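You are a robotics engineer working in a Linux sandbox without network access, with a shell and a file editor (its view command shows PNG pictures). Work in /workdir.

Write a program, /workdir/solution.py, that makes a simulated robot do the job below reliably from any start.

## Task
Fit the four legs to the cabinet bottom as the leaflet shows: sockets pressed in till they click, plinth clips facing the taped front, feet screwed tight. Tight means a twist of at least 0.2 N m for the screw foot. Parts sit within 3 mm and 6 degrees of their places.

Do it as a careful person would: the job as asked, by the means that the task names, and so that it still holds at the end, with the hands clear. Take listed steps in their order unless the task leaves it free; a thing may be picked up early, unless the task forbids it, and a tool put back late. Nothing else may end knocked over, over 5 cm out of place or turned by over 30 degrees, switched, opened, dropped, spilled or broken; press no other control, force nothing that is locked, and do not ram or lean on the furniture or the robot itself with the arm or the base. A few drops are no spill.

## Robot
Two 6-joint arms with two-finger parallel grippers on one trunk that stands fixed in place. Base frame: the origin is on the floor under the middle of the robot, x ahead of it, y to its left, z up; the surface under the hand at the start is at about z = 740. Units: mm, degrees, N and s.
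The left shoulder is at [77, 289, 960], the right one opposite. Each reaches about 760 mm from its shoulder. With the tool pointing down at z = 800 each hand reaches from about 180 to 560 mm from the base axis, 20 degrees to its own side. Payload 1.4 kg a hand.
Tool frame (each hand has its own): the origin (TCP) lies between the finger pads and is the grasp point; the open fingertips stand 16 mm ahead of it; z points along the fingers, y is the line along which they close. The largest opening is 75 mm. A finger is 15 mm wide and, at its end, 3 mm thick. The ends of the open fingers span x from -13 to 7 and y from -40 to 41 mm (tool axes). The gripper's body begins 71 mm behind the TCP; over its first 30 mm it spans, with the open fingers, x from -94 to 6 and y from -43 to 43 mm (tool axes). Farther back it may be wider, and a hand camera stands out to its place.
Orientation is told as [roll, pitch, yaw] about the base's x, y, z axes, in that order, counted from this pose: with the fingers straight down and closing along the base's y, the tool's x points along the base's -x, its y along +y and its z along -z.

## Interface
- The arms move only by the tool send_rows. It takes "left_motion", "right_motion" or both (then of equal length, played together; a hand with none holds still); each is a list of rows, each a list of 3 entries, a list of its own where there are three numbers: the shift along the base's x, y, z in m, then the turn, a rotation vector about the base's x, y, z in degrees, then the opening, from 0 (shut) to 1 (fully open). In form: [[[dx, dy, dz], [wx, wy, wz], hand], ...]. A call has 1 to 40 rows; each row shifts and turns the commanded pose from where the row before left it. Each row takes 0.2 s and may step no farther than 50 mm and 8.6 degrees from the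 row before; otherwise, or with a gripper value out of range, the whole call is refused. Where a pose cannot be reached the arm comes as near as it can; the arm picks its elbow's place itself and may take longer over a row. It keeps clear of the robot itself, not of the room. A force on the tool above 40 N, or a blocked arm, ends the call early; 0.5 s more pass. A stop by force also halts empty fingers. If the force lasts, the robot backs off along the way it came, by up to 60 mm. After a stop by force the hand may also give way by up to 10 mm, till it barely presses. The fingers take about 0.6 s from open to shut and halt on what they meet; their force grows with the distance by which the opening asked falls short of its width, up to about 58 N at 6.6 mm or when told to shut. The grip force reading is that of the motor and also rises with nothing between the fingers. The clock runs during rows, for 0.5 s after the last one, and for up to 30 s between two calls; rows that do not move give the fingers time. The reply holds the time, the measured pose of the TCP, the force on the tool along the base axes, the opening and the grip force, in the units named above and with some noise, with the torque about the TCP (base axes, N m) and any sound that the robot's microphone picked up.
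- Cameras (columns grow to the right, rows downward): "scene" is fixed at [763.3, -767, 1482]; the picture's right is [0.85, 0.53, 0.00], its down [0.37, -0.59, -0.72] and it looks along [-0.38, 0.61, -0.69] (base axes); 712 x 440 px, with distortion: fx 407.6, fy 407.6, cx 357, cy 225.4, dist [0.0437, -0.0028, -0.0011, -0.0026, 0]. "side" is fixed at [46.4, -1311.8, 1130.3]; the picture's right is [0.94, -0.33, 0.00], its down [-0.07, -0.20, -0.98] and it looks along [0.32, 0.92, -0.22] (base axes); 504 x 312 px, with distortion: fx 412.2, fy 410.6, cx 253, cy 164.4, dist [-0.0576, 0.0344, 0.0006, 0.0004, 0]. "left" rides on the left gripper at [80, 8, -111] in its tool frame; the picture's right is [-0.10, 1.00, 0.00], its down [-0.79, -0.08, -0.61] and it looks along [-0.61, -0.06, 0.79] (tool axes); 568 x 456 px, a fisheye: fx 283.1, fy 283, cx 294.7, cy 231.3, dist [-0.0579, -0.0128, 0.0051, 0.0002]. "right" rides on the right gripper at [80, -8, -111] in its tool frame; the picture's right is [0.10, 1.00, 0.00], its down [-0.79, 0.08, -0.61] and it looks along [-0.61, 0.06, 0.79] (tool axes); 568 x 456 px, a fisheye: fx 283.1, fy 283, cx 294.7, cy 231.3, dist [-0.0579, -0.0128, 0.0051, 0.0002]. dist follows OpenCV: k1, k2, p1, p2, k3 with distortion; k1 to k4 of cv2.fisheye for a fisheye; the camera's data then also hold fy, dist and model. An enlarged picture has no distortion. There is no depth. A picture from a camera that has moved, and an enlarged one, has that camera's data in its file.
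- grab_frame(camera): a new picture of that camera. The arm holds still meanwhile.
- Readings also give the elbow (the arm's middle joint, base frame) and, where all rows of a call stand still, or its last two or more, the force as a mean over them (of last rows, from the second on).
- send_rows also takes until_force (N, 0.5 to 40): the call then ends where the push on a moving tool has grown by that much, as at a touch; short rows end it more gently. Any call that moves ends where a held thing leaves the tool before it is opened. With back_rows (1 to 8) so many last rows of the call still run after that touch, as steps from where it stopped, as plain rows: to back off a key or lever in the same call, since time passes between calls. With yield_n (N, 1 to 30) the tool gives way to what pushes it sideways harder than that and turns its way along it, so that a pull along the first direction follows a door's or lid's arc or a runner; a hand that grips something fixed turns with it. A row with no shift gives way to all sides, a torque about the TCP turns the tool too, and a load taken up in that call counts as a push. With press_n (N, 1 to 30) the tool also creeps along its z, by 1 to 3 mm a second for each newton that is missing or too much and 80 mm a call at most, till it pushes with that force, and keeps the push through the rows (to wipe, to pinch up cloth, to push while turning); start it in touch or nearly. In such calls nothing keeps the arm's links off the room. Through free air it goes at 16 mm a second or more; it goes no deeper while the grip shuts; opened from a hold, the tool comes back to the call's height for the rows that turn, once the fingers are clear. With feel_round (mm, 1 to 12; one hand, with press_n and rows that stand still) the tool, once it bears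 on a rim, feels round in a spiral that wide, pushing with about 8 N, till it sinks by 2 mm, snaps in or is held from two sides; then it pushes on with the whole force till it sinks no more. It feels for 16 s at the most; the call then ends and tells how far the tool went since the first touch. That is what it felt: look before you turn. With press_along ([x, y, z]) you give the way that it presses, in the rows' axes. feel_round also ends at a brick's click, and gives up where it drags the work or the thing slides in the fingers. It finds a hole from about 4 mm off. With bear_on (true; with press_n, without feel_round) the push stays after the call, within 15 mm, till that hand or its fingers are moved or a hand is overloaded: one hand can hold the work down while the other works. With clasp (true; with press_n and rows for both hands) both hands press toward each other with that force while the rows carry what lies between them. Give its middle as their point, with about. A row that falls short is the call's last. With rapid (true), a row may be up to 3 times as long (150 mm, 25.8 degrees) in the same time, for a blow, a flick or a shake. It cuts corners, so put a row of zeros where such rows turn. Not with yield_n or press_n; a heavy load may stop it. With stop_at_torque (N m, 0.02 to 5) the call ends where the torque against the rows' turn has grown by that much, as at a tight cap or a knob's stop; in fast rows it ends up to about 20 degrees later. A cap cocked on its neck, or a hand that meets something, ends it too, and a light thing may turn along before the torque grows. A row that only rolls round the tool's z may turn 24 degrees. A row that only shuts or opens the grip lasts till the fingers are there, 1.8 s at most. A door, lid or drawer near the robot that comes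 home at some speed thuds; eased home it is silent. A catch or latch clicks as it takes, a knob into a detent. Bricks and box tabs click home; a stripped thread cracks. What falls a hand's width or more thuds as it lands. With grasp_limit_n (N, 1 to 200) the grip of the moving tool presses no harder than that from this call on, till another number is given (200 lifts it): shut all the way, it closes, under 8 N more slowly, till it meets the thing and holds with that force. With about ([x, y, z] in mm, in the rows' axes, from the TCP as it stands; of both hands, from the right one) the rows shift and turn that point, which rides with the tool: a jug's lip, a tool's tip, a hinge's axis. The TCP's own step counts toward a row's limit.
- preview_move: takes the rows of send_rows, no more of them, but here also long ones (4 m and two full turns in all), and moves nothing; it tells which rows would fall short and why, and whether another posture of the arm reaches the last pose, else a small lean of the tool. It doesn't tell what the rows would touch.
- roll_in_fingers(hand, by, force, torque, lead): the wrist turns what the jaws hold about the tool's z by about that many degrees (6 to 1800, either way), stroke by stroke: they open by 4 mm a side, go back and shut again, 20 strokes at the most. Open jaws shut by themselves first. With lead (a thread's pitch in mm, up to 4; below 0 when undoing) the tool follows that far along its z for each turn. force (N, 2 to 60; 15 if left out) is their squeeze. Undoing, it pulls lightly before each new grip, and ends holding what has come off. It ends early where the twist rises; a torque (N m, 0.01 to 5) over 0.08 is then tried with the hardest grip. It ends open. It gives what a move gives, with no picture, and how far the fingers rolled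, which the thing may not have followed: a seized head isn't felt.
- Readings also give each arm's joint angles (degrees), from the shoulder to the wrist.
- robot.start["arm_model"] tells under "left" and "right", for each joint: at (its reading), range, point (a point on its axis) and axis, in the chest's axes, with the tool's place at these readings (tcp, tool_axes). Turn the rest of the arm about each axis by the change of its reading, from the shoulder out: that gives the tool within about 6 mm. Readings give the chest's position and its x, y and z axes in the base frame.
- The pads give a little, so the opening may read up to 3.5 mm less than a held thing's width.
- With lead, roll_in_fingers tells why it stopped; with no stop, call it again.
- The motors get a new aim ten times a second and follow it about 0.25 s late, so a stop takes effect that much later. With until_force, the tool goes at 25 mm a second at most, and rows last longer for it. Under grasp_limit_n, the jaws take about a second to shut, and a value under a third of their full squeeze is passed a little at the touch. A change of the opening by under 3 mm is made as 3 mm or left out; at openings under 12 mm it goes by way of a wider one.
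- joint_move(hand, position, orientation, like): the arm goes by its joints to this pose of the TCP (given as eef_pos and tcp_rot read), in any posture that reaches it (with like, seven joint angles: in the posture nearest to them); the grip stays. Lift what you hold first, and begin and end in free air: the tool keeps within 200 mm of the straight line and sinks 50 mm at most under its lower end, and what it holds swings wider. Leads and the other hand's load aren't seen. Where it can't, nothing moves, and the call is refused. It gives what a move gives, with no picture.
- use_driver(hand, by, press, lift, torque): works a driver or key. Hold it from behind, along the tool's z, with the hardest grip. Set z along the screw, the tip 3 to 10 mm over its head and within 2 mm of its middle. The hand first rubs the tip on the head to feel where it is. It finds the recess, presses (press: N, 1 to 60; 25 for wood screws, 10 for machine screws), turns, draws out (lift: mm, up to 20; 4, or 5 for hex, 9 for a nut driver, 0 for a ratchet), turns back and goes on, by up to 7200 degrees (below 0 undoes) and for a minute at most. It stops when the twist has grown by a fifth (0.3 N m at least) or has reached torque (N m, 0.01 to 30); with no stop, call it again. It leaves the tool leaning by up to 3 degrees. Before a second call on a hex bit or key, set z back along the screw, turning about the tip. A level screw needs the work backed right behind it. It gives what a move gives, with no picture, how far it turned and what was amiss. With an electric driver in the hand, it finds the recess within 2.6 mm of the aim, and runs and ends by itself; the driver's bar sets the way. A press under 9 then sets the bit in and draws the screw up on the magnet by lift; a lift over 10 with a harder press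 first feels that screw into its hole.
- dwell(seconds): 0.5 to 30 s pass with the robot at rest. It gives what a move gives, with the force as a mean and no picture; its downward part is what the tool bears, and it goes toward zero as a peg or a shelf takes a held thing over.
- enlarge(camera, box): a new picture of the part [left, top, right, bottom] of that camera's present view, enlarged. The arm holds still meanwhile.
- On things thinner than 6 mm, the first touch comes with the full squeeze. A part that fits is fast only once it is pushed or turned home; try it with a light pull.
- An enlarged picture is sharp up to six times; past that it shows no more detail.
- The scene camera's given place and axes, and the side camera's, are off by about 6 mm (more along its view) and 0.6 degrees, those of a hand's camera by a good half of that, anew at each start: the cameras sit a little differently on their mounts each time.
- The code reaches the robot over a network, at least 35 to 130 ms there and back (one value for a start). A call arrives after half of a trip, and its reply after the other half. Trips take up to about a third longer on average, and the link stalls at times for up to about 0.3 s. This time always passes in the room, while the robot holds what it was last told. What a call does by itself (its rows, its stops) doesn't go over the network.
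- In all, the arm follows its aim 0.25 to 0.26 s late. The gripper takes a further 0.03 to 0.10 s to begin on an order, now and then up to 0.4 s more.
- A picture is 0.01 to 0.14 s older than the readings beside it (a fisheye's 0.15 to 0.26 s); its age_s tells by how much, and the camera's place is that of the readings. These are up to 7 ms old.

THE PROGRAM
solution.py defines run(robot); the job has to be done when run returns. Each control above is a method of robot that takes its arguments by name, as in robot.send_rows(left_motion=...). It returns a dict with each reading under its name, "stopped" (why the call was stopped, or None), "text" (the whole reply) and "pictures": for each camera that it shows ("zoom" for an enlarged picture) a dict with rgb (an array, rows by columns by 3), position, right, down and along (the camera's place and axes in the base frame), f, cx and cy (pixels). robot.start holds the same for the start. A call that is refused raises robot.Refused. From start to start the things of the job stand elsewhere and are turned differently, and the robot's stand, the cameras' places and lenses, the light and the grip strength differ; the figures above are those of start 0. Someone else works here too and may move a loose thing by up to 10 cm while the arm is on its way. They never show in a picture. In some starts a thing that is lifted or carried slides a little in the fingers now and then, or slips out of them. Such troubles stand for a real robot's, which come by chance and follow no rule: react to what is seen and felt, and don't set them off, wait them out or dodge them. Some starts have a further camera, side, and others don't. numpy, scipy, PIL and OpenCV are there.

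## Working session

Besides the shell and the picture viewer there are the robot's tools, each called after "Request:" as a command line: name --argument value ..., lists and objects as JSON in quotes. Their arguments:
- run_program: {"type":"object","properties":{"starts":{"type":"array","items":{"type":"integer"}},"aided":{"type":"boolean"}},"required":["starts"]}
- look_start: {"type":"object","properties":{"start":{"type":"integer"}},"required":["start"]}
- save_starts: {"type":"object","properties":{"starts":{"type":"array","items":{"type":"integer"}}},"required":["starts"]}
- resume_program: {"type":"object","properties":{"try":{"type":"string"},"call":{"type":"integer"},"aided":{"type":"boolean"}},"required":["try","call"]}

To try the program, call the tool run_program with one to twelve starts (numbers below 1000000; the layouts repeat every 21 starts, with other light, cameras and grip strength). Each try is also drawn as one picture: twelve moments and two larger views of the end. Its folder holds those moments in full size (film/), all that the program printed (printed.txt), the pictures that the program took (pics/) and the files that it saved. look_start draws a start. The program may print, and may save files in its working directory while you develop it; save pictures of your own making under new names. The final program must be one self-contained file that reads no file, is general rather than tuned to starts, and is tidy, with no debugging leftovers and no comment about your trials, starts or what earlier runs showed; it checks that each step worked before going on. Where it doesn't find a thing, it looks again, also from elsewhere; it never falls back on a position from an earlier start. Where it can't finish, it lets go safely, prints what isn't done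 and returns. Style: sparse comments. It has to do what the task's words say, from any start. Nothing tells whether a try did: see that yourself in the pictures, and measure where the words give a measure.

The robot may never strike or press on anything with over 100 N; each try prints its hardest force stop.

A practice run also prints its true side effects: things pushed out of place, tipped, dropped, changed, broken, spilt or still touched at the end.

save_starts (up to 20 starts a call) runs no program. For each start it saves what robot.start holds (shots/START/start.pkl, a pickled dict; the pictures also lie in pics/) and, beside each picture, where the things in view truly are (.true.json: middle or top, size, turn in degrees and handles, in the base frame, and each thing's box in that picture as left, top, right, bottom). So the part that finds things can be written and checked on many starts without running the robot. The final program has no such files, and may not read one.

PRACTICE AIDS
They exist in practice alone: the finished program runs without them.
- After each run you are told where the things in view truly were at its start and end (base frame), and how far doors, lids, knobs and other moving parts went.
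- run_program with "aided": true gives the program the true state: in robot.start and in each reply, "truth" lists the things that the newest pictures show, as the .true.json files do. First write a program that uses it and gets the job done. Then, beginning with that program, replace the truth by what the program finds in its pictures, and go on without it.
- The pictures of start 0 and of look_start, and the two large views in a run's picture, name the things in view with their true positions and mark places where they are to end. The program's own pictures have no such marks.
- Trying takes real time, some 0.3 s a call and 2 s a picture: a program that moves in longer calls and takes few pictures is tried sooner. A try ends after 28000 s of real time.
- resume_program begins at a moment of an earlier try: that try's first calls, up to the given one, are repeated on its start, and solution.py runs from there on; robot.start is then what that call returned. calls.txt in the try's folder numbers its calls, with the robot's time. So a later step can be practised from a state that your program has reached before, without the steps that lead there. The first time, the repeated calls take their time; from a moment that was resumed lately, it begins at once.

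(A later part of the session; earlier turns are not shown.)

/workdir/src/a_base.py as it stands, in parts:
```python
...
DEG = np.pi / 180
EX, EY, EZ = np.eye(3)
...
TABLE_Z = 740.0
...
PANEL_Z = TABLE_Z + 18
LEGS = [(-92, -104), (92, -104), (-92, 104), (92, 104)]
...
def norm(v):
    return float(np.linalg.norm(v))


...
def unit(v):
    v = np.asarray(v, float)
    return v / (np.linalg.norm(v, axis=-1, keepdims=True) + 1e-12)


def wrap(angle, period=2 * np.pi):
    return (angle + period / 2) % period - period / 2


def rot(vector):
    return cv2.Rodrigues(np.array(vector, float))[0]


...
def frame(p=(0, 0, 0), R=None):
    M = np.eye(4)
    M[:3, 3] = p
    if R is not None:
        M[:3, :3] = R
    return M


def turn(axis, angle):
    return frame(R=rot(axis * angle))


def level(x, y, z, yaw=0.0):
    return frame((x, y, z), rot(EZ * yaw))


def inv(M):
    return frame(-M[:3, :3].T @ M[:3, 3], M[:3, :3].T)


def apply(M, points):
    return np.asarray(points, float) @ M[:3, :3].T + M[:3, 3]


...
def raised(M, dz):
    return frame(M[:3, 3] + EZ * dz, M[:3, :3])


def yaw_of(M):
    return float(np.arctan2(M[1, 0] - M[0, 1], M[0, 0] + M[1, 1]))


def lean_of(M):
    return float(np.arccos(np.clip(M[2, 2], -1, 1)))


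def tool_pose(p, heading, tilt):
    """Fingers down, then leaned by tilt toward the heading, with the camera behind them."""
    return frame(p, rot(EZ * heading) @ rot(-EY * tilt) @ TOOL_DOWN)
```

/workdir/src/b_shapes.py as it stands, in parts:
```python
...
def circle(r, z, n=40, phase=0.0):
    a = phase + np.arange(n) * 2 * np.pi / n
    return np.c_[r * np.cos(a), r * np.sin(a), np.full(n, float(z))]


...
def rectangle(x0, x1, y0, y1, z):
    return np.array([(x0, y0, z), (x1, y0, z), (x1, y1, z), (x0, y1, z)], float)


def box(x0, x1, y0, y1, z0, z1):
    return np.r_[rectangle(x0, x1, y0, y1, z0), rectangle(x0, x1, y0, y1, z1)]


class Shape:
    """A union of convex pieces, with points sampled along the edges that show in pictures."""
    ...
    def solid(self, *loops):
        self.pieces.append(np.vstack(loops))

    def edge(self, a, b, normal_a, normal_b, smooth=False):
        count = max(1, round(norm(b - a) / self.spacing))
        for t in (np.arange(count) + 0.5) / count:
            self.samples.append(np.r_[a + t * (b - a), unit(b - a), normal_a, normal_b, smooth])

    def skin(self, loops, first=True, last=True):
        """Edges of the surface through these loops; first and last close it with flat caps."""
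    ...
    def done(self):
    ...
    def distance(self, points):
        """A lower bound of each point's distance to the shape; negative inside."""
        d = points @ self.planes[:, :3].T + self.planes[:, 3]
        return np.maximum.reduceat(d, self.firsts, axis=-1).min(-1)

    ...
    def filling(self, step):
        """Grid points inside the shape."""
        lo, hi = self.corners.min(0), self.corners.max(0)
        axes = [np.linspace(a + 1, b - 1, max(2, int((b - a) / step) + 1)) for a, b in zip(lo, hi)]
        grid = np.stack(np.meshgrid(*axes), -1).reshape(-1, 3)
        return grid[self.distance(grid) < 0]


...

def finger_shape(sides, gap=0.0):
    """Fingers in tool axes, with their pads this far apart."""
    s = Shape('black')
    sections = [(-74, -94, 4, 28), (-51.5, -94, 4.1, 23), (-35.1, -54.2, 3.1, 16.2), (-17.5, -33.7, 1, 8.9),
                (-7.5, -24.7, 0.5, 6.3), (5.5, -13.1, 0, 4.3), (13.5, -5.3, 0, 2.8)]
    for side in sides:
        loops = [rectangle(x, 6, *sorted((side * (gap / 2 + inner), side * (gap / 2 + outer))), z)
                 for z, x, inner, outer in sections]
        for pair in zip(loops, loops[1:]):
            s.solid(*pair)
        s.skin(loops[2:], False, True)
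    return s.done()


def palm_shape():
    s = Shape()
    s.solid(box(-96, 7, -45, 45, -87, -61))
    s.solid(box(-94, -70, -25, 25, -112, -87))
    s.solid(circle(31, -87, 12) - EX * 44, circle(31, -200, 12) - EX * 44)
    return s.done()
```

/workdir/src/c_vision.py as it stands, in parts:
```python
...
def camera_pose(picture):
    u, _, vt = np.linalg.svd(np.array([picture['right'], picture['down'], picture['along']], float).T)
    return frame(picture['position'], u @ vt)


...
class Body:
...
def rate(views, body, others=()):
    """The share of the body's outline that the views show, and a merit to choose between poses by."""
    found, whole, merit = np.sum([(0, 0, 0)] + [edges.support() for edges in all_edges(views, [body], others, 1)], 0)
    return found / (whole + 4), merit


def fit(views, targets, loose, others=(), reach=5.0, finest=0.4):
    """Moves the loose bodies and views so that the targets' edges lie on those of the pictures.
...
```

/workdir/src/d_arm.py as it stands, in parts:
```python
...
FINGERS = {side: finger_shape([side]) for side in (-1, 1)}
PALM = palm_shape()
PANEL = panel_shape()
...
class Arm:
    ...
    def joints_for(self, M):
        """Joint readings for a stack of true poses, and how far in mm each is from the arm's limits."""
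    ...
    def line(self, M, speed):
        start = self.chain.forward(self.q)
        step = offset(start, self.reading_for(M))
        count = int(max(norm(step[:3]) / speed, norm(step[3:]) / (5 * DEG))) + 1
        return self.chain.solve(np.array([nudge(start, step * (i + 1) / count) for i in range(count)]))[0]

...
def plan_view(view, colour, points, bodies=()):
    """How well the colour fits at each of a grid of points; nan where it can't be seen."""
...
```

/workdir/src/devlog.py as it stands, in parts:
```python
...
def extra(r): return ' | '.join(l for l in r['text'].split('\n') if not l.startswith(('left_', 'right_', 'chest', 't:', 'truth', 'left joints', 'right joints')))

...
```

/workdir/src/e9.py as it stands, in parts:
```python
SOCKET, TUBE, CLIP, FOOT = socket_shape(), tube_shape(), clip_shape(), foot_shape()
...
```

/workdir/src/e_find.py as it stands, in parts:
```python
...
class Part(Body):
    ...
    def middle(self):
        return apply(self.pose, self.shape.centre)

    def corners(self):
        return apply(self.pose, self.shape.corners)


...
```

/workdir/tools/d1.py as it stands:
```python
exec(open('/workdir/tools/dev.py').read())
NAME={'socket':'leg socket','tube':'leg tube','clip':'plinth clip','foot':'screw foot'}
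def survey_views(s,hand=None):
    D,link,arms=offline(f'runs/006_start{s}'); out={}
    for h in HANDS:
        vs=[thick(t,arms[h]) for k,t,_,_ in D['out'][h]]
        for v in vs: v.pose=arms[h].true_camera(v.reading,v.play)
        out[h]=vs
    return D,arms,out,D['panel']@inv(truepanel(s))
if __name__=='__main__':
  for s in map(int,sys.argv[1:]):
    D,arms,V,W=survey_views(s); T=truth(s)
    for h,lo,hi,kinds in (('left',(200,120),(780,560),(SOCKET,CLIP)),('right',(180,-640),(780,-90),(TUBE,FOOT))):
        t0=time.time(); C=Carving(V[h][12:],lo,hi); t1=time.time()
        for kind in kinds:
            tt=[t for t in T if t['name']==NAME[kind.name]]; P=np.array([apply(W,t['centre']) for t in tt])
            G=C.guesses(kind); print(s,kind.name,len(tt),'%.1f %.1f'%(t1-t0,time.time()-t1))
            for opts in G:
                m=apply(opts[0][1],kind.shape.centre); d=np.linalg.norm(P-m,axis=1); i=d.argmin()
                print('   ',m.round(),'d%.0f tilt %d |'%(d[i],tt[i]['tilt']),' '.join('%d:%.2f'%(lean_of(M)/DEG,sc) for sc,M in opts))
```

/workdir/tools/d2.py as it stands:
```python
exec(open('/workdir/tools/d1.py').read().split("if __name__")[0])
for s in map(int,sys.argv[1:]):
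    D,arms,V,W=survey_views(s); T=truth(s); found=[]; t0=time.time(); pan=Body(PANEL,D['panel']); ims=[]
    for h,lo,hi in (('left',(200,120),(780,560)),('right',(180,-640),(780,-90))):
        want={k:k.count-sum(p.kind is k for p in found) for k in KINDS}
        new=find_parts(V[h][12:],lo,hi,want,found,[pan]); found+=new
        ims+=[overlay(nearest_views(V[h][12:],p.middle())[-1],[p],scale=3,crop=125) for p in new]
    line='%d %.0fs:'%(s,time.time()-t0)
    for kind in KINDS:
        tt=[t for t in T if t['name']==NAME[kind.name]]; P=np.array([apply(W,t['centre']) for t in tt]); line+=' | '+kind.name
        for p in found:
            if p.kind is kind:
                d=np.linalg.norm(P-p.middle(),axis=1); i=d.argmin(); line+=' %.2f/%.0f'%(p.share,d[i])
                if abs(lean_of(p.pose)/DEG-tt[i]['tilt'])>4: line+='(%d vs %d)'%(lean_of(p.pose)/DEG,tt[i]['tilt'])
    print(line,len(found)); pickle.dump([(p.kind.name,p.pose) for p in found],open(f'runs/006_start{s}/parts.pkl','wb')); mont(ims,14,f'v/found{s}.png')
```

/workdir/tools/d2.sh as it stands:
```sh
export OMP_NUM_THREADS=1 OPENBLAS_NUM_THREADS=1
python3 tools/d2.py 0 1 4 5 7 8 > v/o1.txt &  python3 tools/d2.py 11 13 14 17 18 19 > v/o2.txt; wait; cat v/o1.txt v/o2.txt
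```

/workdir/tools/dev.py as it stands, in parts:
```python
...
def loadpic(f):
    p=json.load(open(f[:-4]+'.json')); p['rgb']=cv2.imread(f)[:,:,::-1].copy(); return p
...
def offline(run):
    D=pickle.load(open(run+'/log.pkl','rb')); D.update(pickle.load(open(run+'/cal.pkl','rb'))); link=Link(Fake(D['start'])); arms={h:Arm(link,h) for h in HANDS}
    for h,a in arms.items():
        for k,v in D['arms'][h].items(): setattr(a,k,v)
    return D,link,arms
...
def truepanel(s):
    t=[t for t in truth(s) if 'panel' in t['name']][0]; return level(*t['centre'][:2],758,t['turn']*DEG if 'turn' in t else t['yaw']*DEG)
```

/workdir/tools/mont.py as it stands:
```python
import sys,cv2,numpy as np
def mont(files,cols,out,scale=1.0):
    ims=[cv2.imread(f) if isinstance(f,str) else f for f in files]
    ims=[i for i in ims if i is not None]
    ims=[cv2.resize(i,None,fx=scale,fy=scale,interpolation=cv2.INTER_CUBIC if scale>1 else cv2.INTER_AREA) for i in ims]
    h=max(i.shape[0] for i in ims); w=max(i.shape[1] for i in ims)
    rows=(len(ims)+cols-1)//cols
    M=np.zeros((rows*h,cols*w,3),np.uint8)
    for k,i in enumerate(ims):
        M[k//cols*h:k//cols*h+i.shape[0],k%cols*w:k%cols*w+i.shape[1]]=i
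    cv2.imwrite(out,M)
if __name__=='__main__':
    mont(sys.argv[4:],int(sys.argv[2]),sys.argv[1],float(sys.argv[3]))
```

```bash
cd /workdir
cut -c1-170 runs/010_start0/dev.txt | head -24; python3 - <<'EOF'
exec(open('/workdir/tools/dev.py').read())
D=pickle.load(open('runs/010_start0/log.pkl','rb'))
for n,kw,r,t in D['log']:
    if 'snap' in r['text']: print([k for k in r], r['text'][-200:]); break
p=loadpic('start0/pics/000_scene.png'); C=camera_pose(p)
for uv in ((131,203),(208,237),(422,77)):
    x=cv2.undistortPoints(np.array([[uv]],float),np.array([[p['f'],0,p['cx']],[0,p['f'],p['cy']],[0,0,1]]),np.array(p['dist']))[0,0]
    d=C[:3,:3]@np.r_[x,1]; print(C[:3,3]+d*(893-C[2,3])/d[2])
D,link,arms=offline('runs/006_start0'); c=arms['left'].chain; print(c.base,c.shoulder,c.links,c.wrist,c.limits/DEG,c.signs)
EOF
```

```text
seen 0.8526665241357905 [ 3.14  1.68  0.53  0.2  -0.43 -0.47]
[0.88 0.48 0.16] 155.6
at [-0.12 -0.64  0.22 -0.25 -0.   -0.02]
grip 37.1 58.3 [-0.05  0.17 -1.7  -0.03 -0.01 -0.36] 
[(np.float64(84.94614508237993), 0), (np.float64(11.961204350520822), 3.141592653589793)]
held 0.43285083132745883 [ 0.43  1.14 -0.75  0.02  0.6   0.25]
[-0.4   0.2   1.09] 172.1
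panel 0.9637094749531847 [ 0.47 -0.71  0.11  0.09  0.01  0.19]
[ 0.23  0.41 -0.93] 178.1
hover t178.1 [ 0.17  0.45 13.93 -0.07  0.   -0.06] F [ 1.73 -1.89 -1.01] w 37.1 
dn10 t179.4 [ 0.42 -1.02 10.1  -0.19 -0.28 -0.05] F [-1.8   0.92  0.67] w 37.1 
dn7 t181.0 [ 0.23 -0.79  9.22 -0.09 -0.19 -0.05] F [0.2 1.  2.3] w 37.1 
dn3 t182.7 [ 0.27 -0.46  7.77 -0.61  0.29 -0.03] F [0.2  0.53 5.01] w 37.1 
F4 t184.5 [ 0.71 -0.39  5.74 -0.46  0.32 -0.11] F [-2.29  1.39  8.02] w 37.1 
F8 t186.2 [ 1.04 -0.23  4.46 -0.36  0.31 -0.05] F [ 0.1  -0.32 12.86] w 37.1 
F12 t188.0 [ 1.33  0.06  3.27 -0.27  0.21 -0.12] F [-0.79  0.45 16.41] w 37.1 
F16 t189.8 [ 1.97  0.64 -0.53 -0.08  0.   -0.17] F [ 0.73  0.3  18.54] w 37.1 heard: snap
F20 t191.5 [ 2.59  1.09 -1.18  0.21 -0.2  -0.27] F [-0.27  0.09 24.33] w 37.1 
F25 t193.3 [ 4.6  -0.09 -2.72  0.09 -0.59 -0.26] F [-0.81  0.61 28.55] w 37.1 
F30 t195.0 [ 6.91 -1.34 -6.26 -0.02 -0.89 -0.24] F [ 2.03 -1.73 33.41] w 37.1 
relax t196.8 [ 1.45  0.97 -0.15  0.39  0.35 -0.21] F [ 2.22 -1.84  9.04] w 37.1 
open [ 6.32 -1.89  0.74 -0.19 -1.59 -0.22]
done 0.5595023886594933 [-0.37 -0.6  -0.39 -0.84 -0.62 -0.4 ]
seen 0.943457464931523 [ 2.11  0.92  1.44  0.21 -0.3  -0.36]
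['stopped', 'text', 't', 'left_eef_pos', 'left_tcp_rot', 'left_ft_force', 'left_mean force', 'left_ft_torque', 'left_gripper_width', 'left_grip_force', 'left_joint angles', 'left_elbow', 'right_eef_pos', 'right_tcp_rot', 'right_ft_force', 'right_mean force', 'right_ft_torque', 'right_gripper_width', 'right_grip_force', 'right_joint angles', 'right_elbow', "left joints allow a turn about the tool's z of", 'chest position', 'chest axes', 'heard'] .0, 1221.1]
left joints allow a turn about the tool's z of: [50.0, -190.0]
chest position: [-0.3, -0.0, 960.0]
chest axes: [[1.0, 0.0, 0.0002], [0.0, 1.0, 0.0001], [-0.0002, -0.0001, 1.0]]
heard: snap
[ -10.93 -446.57  893.  ]
[ 205.78 -433.86  893.  ]
[253.47 465.77 893.  ]
[ 59.9 300.  919.1] (20.026232796010326, np.float64(960.0)) (263.9696005224843, 252.25039147640578, 74.012008220768) [ -43.97    0.02 -166.33] [[-148.  173.]
 [ -88.  118.]
 [   2.  175.]
 [ -88.   88.]
 [   2.  178.]
 [-118.  118.]] [-1.  1.  1.  1.  1. -1.]
```

```bash
cd /workdir && python3 - <<'EOF'
exec(open('/workdir/tools/dev.py').read())
ims=[]
for cam,box_ in (('scene',(100,0,480,290)),('side',(40,0,340,229))):
    p=loadpic(f'shots/0/pics/000_{cam}.png'); C=camera_pose(p); K=np.array([[p['f'],0,p['cx']],[0,p.get('fy',p['f']),p['cy']],[0,0,1]])
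    im=(255*(p['rgb'][:,:,::-1]/255.)**.55).astype(np.uint8); k=900/(box_[2]-box_[0])
    im=cv2.resize(im[box_[1]:box_[3],box_[0]:box_[2]],None,fx=k,fy=k,interpolation=cv2.INTER_CUBIC)
    for z,col in ((893,(0,255,0)),(843,(0,0,255))):
        for x in (-40,60,160):
            P=np.c_[np.full(40,x),np.linspace(-420,420,40),np.full(40,z)]
            uv=cv2.projectPoints(apply(inv(C),P),np.zeros(3),np.zeros(3),K,np.array(p['dist']))[0][:,0]
            for u in (uv-box_[:2]+.5)*k: cv2.circle(im,tuple(np.int32(u).tolist()),1,col,-1)
    ims.append(im)
mont(ims,2,'v/a.png')
EOF
```

```text
(no output)
```

View /workdir/v/a.png

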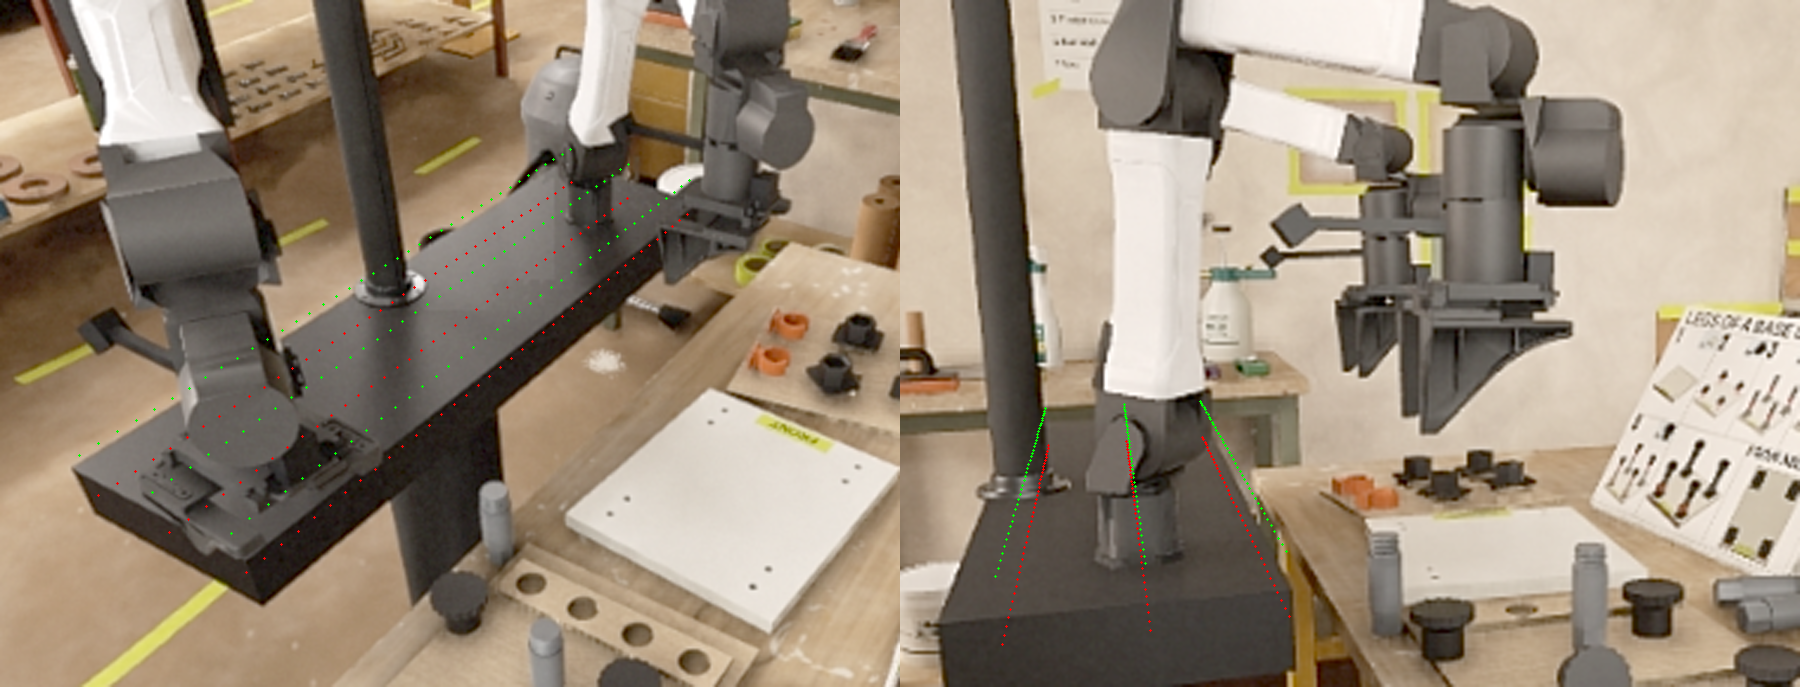

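```bash
cd /workdir && python3 - <<'EOF'
s=open('src/b_shapes.py').read()
old=s[s.index("def finger_shape("):s.index("def palm_shape")]
s=s.replace(old,'''# z, far edge in x, and the inner and outer face's distance from the pad
FINGER_SECTIONS = [(-74, -94, 4, 28), (-51.5, -94, 4.1, 23), (-35.1, -54.2, 3.1, 16.2), (-17.5, -33.7, 1, 8.9),
                   (-7.5, -24.7, 0.5, 6.3), (5.5, -13.1, 0, 4.3), (13.5, -5.3, 0, 2.8)]


def finger_shape(sides, gap=0.0):
    """Fingers in tool axes, with their pads this far apart."""
    s = Shape('black')
    for side in sides:
        loops = [rectangle(x, 6, *sorted((side * (gap / 2 + inner), side * (gap / 2 + outer))), z)
                 for z, x, inner, outer in FINGER_SECTIONS]
        for pair in zip(loops, loops[1:]):
            s.solid(*pair)
        s.skin(loops[2:], False, True)
    return s.done()


''')
open('src/b_shapes.py','w').write(s)
EOF
cat > src/f_plan.py <<'EOF'
# ---------------------------------------------------------------- grasps and plans

FINGER_POINTS = np.array([(x, y, z + 1.1) for z, edge, *faces in FINGER_SECTIONS[1:] for y in faces
                          for x in np.linspace(edge, 6, int((6 - edge) / 24) + 2)])
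BODY_POINTS = np.array([*itertools.product(np.linspace(-98, 9, 5), np.linspace(-47, 47, 5), (-60,)),
                        *itertools.product((-98, -45, 9), (-47, 0, 47), (-90,)),
                        *itertools.product((15, 40, 62), (-16, 16), (-108,)),
                        *((x, y, z) for x, z in ((70, -120), (90, -102), (106, -124), (85, -139)) for y in (-23, 0, 23)),
                        *(circle(34, -170, 6) - 44 * EX)])
HOVER = 45.0
NEVER = 1e6
STEP_COST = 10.0


def hand_points(opening):
    """Points on the outside of the hand, in tool axes."""
    finger = FINGER_POINTS + EY * opening / 2
    return np.vstack([finger, finger * (1, -1, 1), BODY_POINTS])


class Grasp:
    """The tool's pose in a part's frame; only a final grasp leaves the part free to be fitted."""

    def __init__(self, pose, width, opening, final=True, cost=0.0):
        self.pose, self.width, self.opening, self.final, self.cost = pose, width, opening, final, cost
        self.points = apply(pose, hand_points(opening))

    def moved(self, pose):
        return Grasp(pose, self.width, self.opening, self.final, self.cost)


def hold(point, heading, tilt, pad=(-3, 0, 0)):
    """The tool's pose that lays this spot of the pads beside a point of the part."""
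    return tool_pose(point, heading * DEG, tilt * DEG) @ frame(-np.array(pad, float))


def tip_depth(tilt):
    """How far the fingertips reach under the point they hold."""
    points = apply(hold((0, 0, 0), 0, tilt), FINGER_POINTS)
    return -points[abs(points[:, 0]) < 40, 2].min()


def all_grasps(kind):
    """For round parts only one line of closing is listed, as they may be taken at any spin."""
    upright, steep = np.arange(-50, 61, 5), np.r_[-135:-55:10, 65:136:10]
    grasps = []

    def add(width, opening, headings, tilts, point, final=True, cost=0.0, **options):
        for heading, tilt in itertools.product(headings, tilts):
            where = point(tilt) if callable(point) else point
            grasps.append(Grasp(hold(where, heading, tilt, **options), width, opening, final, cost))

    if kind is SOCKET:
        add(38.1, 56, range(30, 360, 60), upright, lambda tilt: (0, 0, 7 + tip_depth(tilt)))
        add(52, 68, (90, 270), range(-180, 180, 10), (0, 0, 3), False, 2)
        add(66, 75, (0, 180), range(-180, 180, 10), (0, 0, 3), False, 4)
    elif kind is TUBE:
        add(32, 56, (0, 180), upright, (0, 0, 62))
        add(32, 56, (0, 180), np.r_[-55:-30:5, 35:66:5], (0, 0, 60), cost=0.3, pad=(-1, 0, 5))
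        add(32, 56, (0, 180), steep, (0, 0, 42), False, 0.5)
    elif kind is CLIP:
        add(41.4, 60, (70, 90, 110, 250, 270, 290), upright, lambda tilt: (0, 0, 4 + tip_depth(tilt)))
        add(49.8, 68, (0, 180), upright, lambda tilt: (0, -7, 4 + tip_depth(tilt)), cost=1.5)
        add(41.4, 60, (90, 270), steep, (0, 0, 10), False, 1)
        add(49.8, 68, (0, 180), steep, (0, -7, 10), False, 2)
    else:
        add(57.2, 75, (0, 180), upright, (0, 0, 41))
        add(57.2, 75, (0, 180), steep, (0, 0, 39), False, 0.5)
        add(37.4, 60, (0, 180), np.r_[-180:-119:10, 120:171:10], (0, 0, 8), False, 1)

    def clear(grasp):
        inside = apply(inv(grasp.pose), kind.filling)
        fingers = min(FINGERS[side].distance(inside - EY * side * grasp.width / 2).min() for side in (-1, 1))
        return fingers > -0.5 and PALM.distance(inside).min() > 4

    return [grasp for grasp in grasps if clear(grasp)]


GRASPS = {kind: all_grasps(kind) for kind in KINDS}
SEAT_Z = {SOCKET: 0.0, TUBE: 4.0, CLIP: 27.5, FOOT: 82.0}
ENTRY = {SOCKET: 10.0, TUBE: 23.5, CLIP: 72.5, FOOT: 18.0}      # heights over the seat at the first touch
FIRST_TWIST = 40 * DEG


def is_round(kind):
    return kind in (TUBE, FOOT)


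def seats(kind, leg, panel):
    """The poses in which a part is fitted at a leg."""
    count = kind.fold or 24
    return np.array([panel.pose @ level(*leg, SEAT_Z[kind], 2 * np.pi * i / count) for i in range(count)])


class Relief:
    """A height map of what stands on the table, grown sideways by a margin."""

    CELL = 3.0
    ORIGIN = np.array([-60.0, -810.0])
    GRID = np.stack(np.meshgrid(np.arange(-60, 960, CELL), np.arange(-810, 810, CELL), indexing='ij'), -1)

    def __init__(self, panel, parts, margin=5, ground=None, floor=PANEL_Z + 1):
        x, y = np.moveaxis(self.GRID, -1, 0)
        heights = np.full(x.shape, floor, np.float32)
        if ground is not None:
            heights[np.hypot(x - ground[0], y - ground[1]) < 80] = min(ground[2], floor)
        local = (self.GRID - panel.pose[:2, 3]) @ panel.pose[:2, :2]
        heights[(abs(local) < (132, 150)).all(-1)] = PANEL_Z
        # The leaflet stands beyond the panel's far edge; the robot's beam and arms lie this side of the table.
        yaw = wrap(yaw_of(panel.pose), np.pi / 2)
        ahead, aside = np.moveaxis((self.GRID - panel.pose[:2, 3]) @ rot(EZ * yaw)[:2, :2], -1, 0)
        heights = np.where(abs(aside) < 225, np.maximum(heights, np.minimum(TABLE_Z + 3 * (ahead - 195), 1020)), heights)
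        heights[x < 175] = 880
        heights[np.hypot(x - 60, abs(y) - 300) < 70] = 1300
        for part in parts:
            points = apply(part.pose, np.r_[part.kind.filling, part.shape.points])
            np.maximum.at(heights, self.cells(points), points[:, 2])
        size = 2 * round(margin / self.CELL) + 1
        self.heights = cv2.dilate(np.float32(heights), cv2.getStructuringElement(cv2.MORPH_ELLIPSE, (size, size)))

    def cells(self, points):
        index = np.rint((points[..., :2] - self.ORIGIN) / self.CELL).astype(int)
        return index[..., 0].clip(0, self.GRID.shape[0] - 1), index[..., 1].clip(0, self.GRID.shape[1] - 1)

    def clearance(self, points):
        """How high the lowest of each set of points is over what lies under it."""
        return (points[..., 2] - self.heights[self.cells(points)]).min(-1)


def grasp_costs(arm, poses, grasps, relief, rise=HOVER):
    """The cost of each grasp at each pose of a part, with the hand coming straight down; NEVER where it can't be."""
    tools = poses[:, None] @ np.array([grasp.pose for grasp in grasps])
    costs = np.full(tools.shape[:2], NEVER)
    rows, columns = np.nonzero((tools[..., 2, 2] < -0.45) & (abs(tools[..., 2, 1]) < 0.5))
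    tools = tools[rows, columns]
    room = np.minimum(arm.joints_for(tools)[1], arm.joints_for(frame(EZ * rise) @ tools)[1])
    rows, columns, tools, room = (each[room > 0] for each in (rows, columns, tools, room))
    points = np.array([grasp.points for grasp in grasps], np.float32)
    for at in range(0, len(rows), 4000):
        some = slice(at, at + 4000)
        M = np.float32(poses[rows[some]])
        gap = relief.clearance(points[columns[some]] @ M[:, :3, :3].transpose(0, 2, 1) + M[:, None, :3, 3])
        lean, roll = np.arccos(-tools[some, 2, 2].clip(-1, 1)), abs(tools[some, 2, 1])
        cost = 40 / (room[some] + 8) + 4 / (gap.clip(0, 12) + 0.5) + 1.5 * lean ** 2 + 3 * roll
        costs[rows[some], columns[some]] = np.where(gap > 1.5, cost, NEVER)
    return costs


def spun(kind, pose, grasps):
    """Every way to take a part at this pose, each with the number of the listed grasp that it is a turned copy of."""
    if not is_round(kind):
        return list(enumerate(grasps))
    first = np.arctan2(pose[2, 1], pose[2, 0]) if abs(pose[2, 2]) < 0.95 else 0.0
    return [(i, grasp.moved(turn(EZ, first + spin) @ grasp.pose))
            for spin in np.arange(0, 180, 15) * DEG for i, grasp in enumerate(grasps)]


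class Planner:
    """Finds the cheapest way to bring a part of one kind to a leg, by way of set-downs on the panel if need be."""

    def __init__(self, arms, panel, kind, parts):
        self.arms, self.panel, self.kind, self.parts = arms, panel, kind, parts
        self.grasps = GRASPS[kind]
        self.stations = self.table = None

    def at_seat(self, arm, leg, grasps):
        """The cost of fitting with each grasp, and the seat that it takes."""
        kind, poses = self.kind, seats(self.kind, leg, self.panel)
        relief = Relief(self.panel, [part for part in self.parts if norm(part.pose[:2, 3] - poses[0][:2, 3]) > 10])
        costs = grasp_costs(arm, poses, grasps, relief, ENTRY[kind] + 22)
        if kind is FOOT:
            costs = np.maximum(costs, grasp_costs(arm, poses @ turn(EZ, -FIRST_TWIST), grasps, relief, ENTRY[kind]))
        if kind is SOCKET:
            costs += 6 * (1 + (poses[:, None] @ np.array([grasp.pose for grasp in grasps]))[..., 2, 2])
        return costs.min(0) + [0 if grasp.final else NEVER for grasp in grasps], poses[costs.argmin(0)]

    def lay_out(self):
        """Lists the free places on the panel with every way to rest there, and what each grasp costs at each."""
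        self.relief, stations, groups, extra = Relief(self.panel, self.parts), [], [], []
        around = Relief(self.panel, self.parts, 14)
        for place in itertools.product((-90, -45, 0, 45, 90), (-105, -52, 0, 52, 105)):
            holes = np.linalg.norm(np.array(LEGS) - place, axis=1).min()
            for rest in self.kind.rests[self.kind is SOCKET:2 if self.kind is TUBE else None]:
                group = len(stations)
                for yaw in np.arange(0, 360, 15) * DEG:
                    pose = self.panel.pose @ level(*place, 0, yaw) @ rest
                    points = apply(pose, self.kind.filling[::5])
                    if holes > 40 and around.heights[around.cells(points)].max() < PANEL_Z + 2:
                        groups.append(group if is_round(self.kind) and abs(rest[2, 2]) > 0.99 else len(stations))
                        extra.append(3 * (abs(rest[2, 2]) < 0.7))
                        stations.append(pose)
        self.stations, self.groups = np.array(stations).reshape(-1, 4, 4), np.array(groups, int)
        self.extra = STEP_COST + np.array(extra)
        own = np.array([grasp.cost for grasp in self.grasps])
        self.table = {arm: grasp_costs(arm, self.stations, self.grasps, self.relief) + own for arm in self.arms}

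    def onward(self, leg):
        """What the rest of the way costs from each station, and from each grasp by way of a station."""
        if self.table is None:
            self.lay_out()
        copies = spun(self.kind, np.eye(4), self.grasps)
        held = {arm: np.full(len(self.grasps), NEVER) for arm in self.arms}
        for arm in self.arms:
            np.minimum.at(held[arm], [i for i, _ in copies], self.at_seat(arm, leg, [grasp for _, grasp in copies])[0])
        for _ in range(4):
            costs = np.min([(self.table[arm] + held[arm]).min(1) for arm in self.arms], 0)
            best = np.full(len(costs), NEVER)
            np.minimum.at(best, self.groups, costs)
            rest = best[self.groups] + self.extra
            by_station = {arm: (self.table[arm] + rest[:, None]).min(0, initial=NEVER) for arm in self.arms}
            held = {arm: np.minimum(held[arm], by_station[arm]) for arm in self.arms}
        return rest, by_station

    def ways(self, part, leg, arms=None):
        """(cost, arm, grasp) for each way to pick the part up for this leg, cheapest first."""
        copies = spun(self.kind, part.pose, self.grasps)
        others = [other for other in self.parts if other is not part]
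        relief = Relief(self.panel, others, ground=(*part.middle()[:2], part.corners()[:, 2].min()))
        options = []
        for arm in arms or self.arms:
            costs = grasp_costs(arm, part.pose[None], [grasp for _, grasp in copies], relief)[0]
            usable = [(cost + grasp.cost, i, grasp) for cost, (i, grasp) in zip(costs, copies) if cost < NEVER]
            if usable:
                direct = self.at_seat(arm, leg, [grasp for *_, grasp in usable])[0]
                options += [(arm, *each, fitting) for each, fitting in zip(usable, direct)]
        if options and min(cost + fitting for _, cost, _, _, fitting in options) > 1.2 * STEP_COST:
            by_station = self.onward(leg)[1]
            options = [(arm, cost, i, grasp, min(fitting, by_station[arm][i])) for arm, cost, i, grasp, fitting in options]
        ways = [(cost + rest, arm, grasp) for arm, cost, _, grasp, rest in options if cost + rest < NEVER]
        return sorted(ways, key=lambda way: way[0])

    def destination(self, arm, grasp, leg):
        """Where to put a held part: (its pose there, whether that is the seat), or None."""
        (direct,), (seat,) = self.at_seat(arm, leg, [grasp])
        if direct < STEP_COST:
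            return seat, True
        rest = self.onward(leg)[0]
        spin = np.arctan2(-grasp.pose[0, 1], grasp.pose[1, 1]) if is_round(self.kind) else 0.0
        poses = np.concatenate([self.stations @ turn(EZ, -spin + half) for half in (0, np.pi)[:1 + is_round(self.kind)]])
        costs = grasp_costs(arm, poses, [grasp], self.relief)[:, 0] + np.tile(rest, 1 + is_round(self.kind))
        if min(direct, costs.min(initial=NEVER)) >= NEVER:
            return None
        return (seat, True) if direct <= costs.min(initial=NEVER) else (poses[costs.argmin()], False)


EOF
cat > tools/p3.py <<'EOF'
t0=__import__('time').time()
exec(open('/workdir/tools/dev.py').read())
from scipy.optimize import linear_sum_assignment
print({k.name:len(g) for k,g in GRASPS.items()},'%.1fs'%(time.time()-t0))
def desc(arm,M):
    z=M[:3,2]; q,room=arm.joints_for(M); return '%s t%.0f r%.0f'%(arm.name[0],np.sign(-M[2,0] or 1)*np.arccos(-z[2])/DEG,room)
for s in map(int,sys.argv[1:]):
    D,link,arms=offline(f'runs/006_start{s}'); arms=list(arms.values()); panel=Body(PANEL,D['panel']); t0=time.time()
    loose=[Part([k for k in KINDS if k.name==n][0],M) for n,M in pickle.load(open(f'runs/006_start{s}/parts.pkl','rb'))]; fitted=[]; out=[]; steps=0
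    for kind in KINDS:
        legs=sorted(LEGS[:2] if kind is CLIP else LEGS,key=lambda l:-apply(panel.pose,(*l,0))[0]); line=[]
        while legs:
            P=Planner(arms,panel,kind,loose+fitted); cand=[p for p in loose if p.kind is kind]
            W=[[P.ways(p,l) for p in cand] for l in legs]; C=np.array([[w[0][0] if w else 200 for w in row] for row in W])
            j=linear_sum_assignment(C)[1][0]; part=cand[j]; leg=legs.pop(0); ways=W[0][j]; txt='(%d,%d,%d°)'%(*part.middle()[:2],lean_of(part.pose)/DEG)
            loose.remove(part)
            for n in range(5):
                if not ways: txt+=' NONE'; break
                c,arm,g=ways[0]; P=Planner(arms,panel,kind,loose+fitted); d=P.destination(arm,g,leg); steps+=1
                if d is None: txt+=' NODEST'; break
                txt+=' [%s > %s%s%s]'%(desc(arm,part.pose@g.pose),desc(arm,d[0]@g.pose)[2:],'' if d[1] else ' %d°'%(lean_of(d[0])/DEG),' w%d'%g.width if g.cost>1 else ''); part.pose=d[0]
                if d[1]: break
                ways=P.ways(part,leg)
            part.pose=seats(kind,leg,panel)[0]; fitted.append(part); line.append(txt)
        out.append('  '+kind.name+' '+'; '.join(line))
    print(s,'panel',panel.pose[:2,3].round(),'%.0f'%(yaw_of(panel.pose)/DEG),'steps',steps,'%.0fs'%(time.time()-t0)); print('\n'.join(out))
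EOF
python3 tools/p3.py 0
```

```text
{'socket': 282, 'tube': 102, 'clip': 234, 'foot': 104} 0.9s
0 panel [455.  20.] 172 steps 12 7s
  socket (478,276,0°) [l t25 r121 > t25 r46]; (572,396,0°) [l t45 r65 > t45 r32]; (475,386,0°) [l t5 r82 > t5 r94]; (581,301,0°) [l t20 r55 > t20 r58]
  tube (638,-254,89°) NONE; (414,-325,0°) [r t25 r108 > t25 r72]; (620,-324,89°) NONE; (268,-187,0°) [r t-1 r78 > t0 r79]
  clip (388,281,0°) [l t41 r54 > t40 r53]; (379,376,0°) [l t11 r96 > t10 r94]
  foot (368,-425,75°) [r t-15 r72 > t60 r67]; (499,-484,0°) [r t30 r106 > t30 r74]; (487,-304,0°) [r t30 r126 > t30 r69]; (290,-288,0°) [r t11 r64 > t10 r77]
```

```bash
cd /workdir && cat > tools/p4.py <<'EOF'
exec(open('/workdir/tools/dev.py').read())
s=int(sys.argv[1]); D,link,arms=offline(f'runs/006_start{s}'); panel=Body(PANEL,D['panel']); a=arms['right']
loose=[Part([k for k in KINDS if k.name==n][0],M) for n,M in pickle.load(open(f'runs/006_start{s}/parts.pkl','rb'))]
for part in loose:
    if part.kind is TUBE and abs(part.pose[2,2])<.5:
        print(part.middle(),part.pose[:3,2],part.corners()[:,2].min())
        relief=Relief(panel,[p for p in loose if p is not part],ground=(*part.middle()[:2],part.corners()[:,2].min()))
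        for i,g in spun(TUBE,part.pose,GRASPS[TUBE])[:len(GRASPS[TUBE])]:
            M=part.pose@g.pose; room=min(a.joints_for(M)[1],a.joints_for(raised(M,45))[1])
            if M[2,2]<-.45 and room>-20:
                P=apply(part.pose,g.points); c=P[:,2]-relief.heights[relief.cells(P)]
                print('  ',i,'t%.0f'%(np.sign(-M[2,0])*np.arccos(-M[2,2])/DEG),'roll %.2f room %.0f gap %.1f'%(M[2,1],room,c.min()),apply(inv(g.pose),g.points[c.argmin()]).round())
P=Planner(list(arms.values()),panel,TUBE,loose); rest,by=P.onward(LEGS[0])
lying=abs(P.stations[:,2,2])<.5
print(len(rest),np.sort(rest[lying])[:5],np.sort(rest[~lying])[:5])
for i,g in enumerate(GRASPS[TUBE]):
    if g.pose[1,1]>0: print('%.0f%s:%s/%s/%s'%(np.arctan2(g.pose[0,2],-g.pose[2,2])/DEG,'s' if g.cost==.3 else '',*['%.0f'%x if x<1e5 else '-' for x in (P.table[a][lying,i].min(),P.table[a][~lying,i].min(),by[a][i])]),end='  ')
EOF
python3 tools/p4.py 0
```

```text
[ 620.53 -324.38  757.26] [ 1.   -0.08  0.  ] 741.2020682467529
   99 t25 roll -0.00 room 21 gap -1.0 [ 6. 28. 15.]
   100 t35 roll -0.00 room 63 gap -6.2 [  90.  -23. -102.]
   101 t45 roll -0.00 room 102 gap -30.1 [  90.  -23. -102.]
[ 638.19 -254.84  755.9 ] [ 0.97 -0.24  0.01] 739.9023587330518
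   99 t25 roll 0.00 room 6 gap -166.1 [-94.  51. -50.]
   100 t35 roll 0.00 room 46 gap -112.1 [-5. 31. 15.]
   101 t45 roll 0.00 room 84 gap -111.4 [-5. 28. 15.]
1008 [17.05 17.06 17.08 17.08 17.11] [12.46 12.46 12.46 12.46 12.46]
-50:-/2/15  -45:-/2/14  -40:-/2/14  -35:-/1/14  -30:-/1/14  -25:-/1/14  -20:-/1/14  -15:-/1/14  -10:-/1/13  -5:-/1/13  0:-/1/13  5:-/1/13  10:-/1/13  15:-/1/13  20:-/1/13  25:-/1/13  30:-/1/13  35:-/1/14  40:-/1/14  45:-/2/14  50:-/2/14  55:2/2/14  60:2/2/15  -55s:-/3/15  -50s:-/2/15  -45s:-/2/15  -40s:-/2/14  -35s:-/2/14  35s:-/1/14  40s:-/2/14  45s:-/2/14  50s:-/2/15  55s:2/2/15  60s:2/3/15  65s:2/-/19  -135:-/-/-  -125:-/-/-  -115:-/-/-  -105:-/-/-  -95:-/-/-  -85:-/-/-  -75:-/-/-  -65:-/-/-  65:3/-/20  75:-/-/-  85:-/-/-  95:-/-/-  105:-/-/-  115:-/-/-  125:-/-/-  135:-/-/-  
```

```bash
cd /workdir && cat > tools/l1.py <<'EOF'
exec(open('/workdir/tools/dev.py').read())
ims=[]
for s in range(20):
    p=loadpic(f'shots/{s}/pics/000_scene.png'); C=camera_pose(p); K=np.array([[p['f'],0,p['cx']],[0,p.get('fy',p['f']),p['cy']],[0,0,1]])
    T=truepanel(s); L=level(*T[:2,3],740,wrap(yaw_of(T),np.pi/2))
    a,b=np.meshgrid(np.arange(-150,450,2.),np.arange(330,-400,-2.)); P=apply(L,np.stack([a,b,0*a],-1).reshape(-1,3))
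    uv=cv2.projectPoints(apply(inv(C),P),np.zeros(3),np.zeros(3),K,np.array(p['dist']))[0].reshape(*a.shape,2).astype(np.float32)
    im=cv2.remap(p['rgb'][:,:,::-1].copy(),uv[...,0],uv[...,1],cv2.INTER_LINEAR)
    cv2.rectangle(im,((195+150)//2,(330-225)//2),(299,(330+225)//2),(0,0,255),1); cv2.putText(im,str(s),(3,15),0,.5,(255,0,0),2); ims.append(im[:,100:])
mont(ims,10,'v/a.png',.9)
EOF
python3 tools/l1.py
```

```text
(no output)
```

View /workdir/v/a.png

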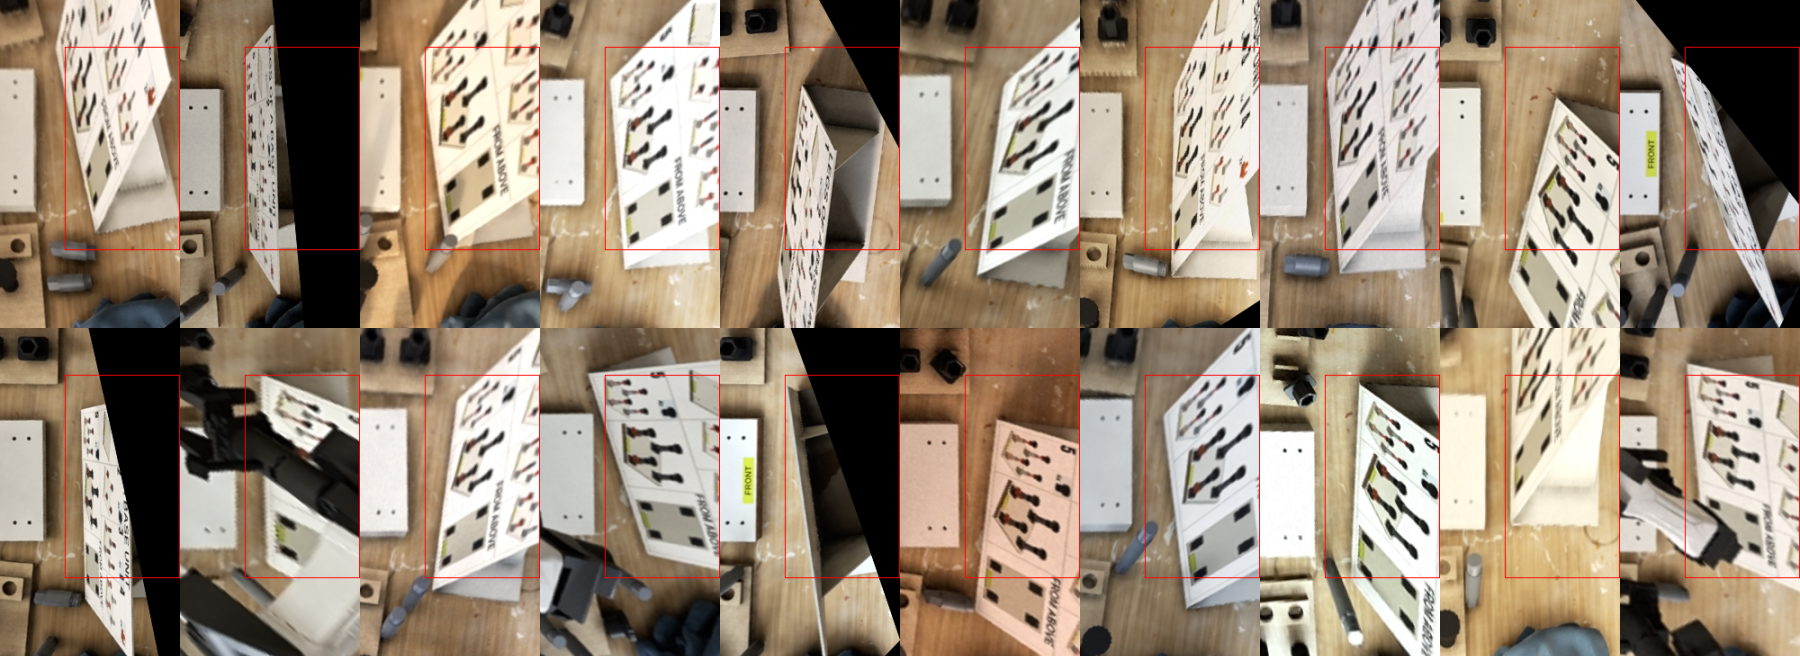

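```bash
cd /workdir && cat > tools/l2.py <<'EOF'
exec(open('/workdir/tools/d1.py').read().split("if __name__")[0])
def leaflet_shape(w=420,h=297):
    s=Shape('white',8.0); s.solid(box(-w/2,w/2,0,h,-2,0)); top=rectangle(-w/2,w/2,0,h,0)
    for a,b in zip(top,np.roll(top,-1,0)): s.edge(a,b,EZ,unit(np.cross(b-a,EZ)))
    return s.done()
ims=[]
for s in (0,1,4,5,7,8,11,13,14,17,18,19):
    D,arms,V,W=survey_views(s); views=V['left']+V['right']; P=D['panel']; t0=time.time()
    xs,ys=np.arange(100,420,4.),np.arange(-440,440,4.); L=level(*P[:2,3],TABLE_Z,wrap(yaw_of(P),np.pi/2))
    grid=apply(L,np.stack([*np.meshgrid(xs,ys),np.zeros((len(ys),len(xs)))],-1))
    maps=np.array([plan_view(v,'white',grid) for v in views]); n=(~np.isnan(maps)).sum(0)
    m=np.nansum(maps,0)/(n+.5)
    ims.append(cv2.resize(np.uint8(np.dstack([m,m,m])*255)[::-1],None,fx=1.8,fy=1.8)); print(s,'%.1f'%(time.time()-t0),end=' ')
mont(ims,12,'v/a.png')
EOF
python3 tools/l2.py
```

```text
0 0.4 1 0.4 4 0.4 5 0.4 7 0.4 8 0.4 11 0.4 13 0.4 14 0.4 17 0.3 18 0.4 19 0.3 
```

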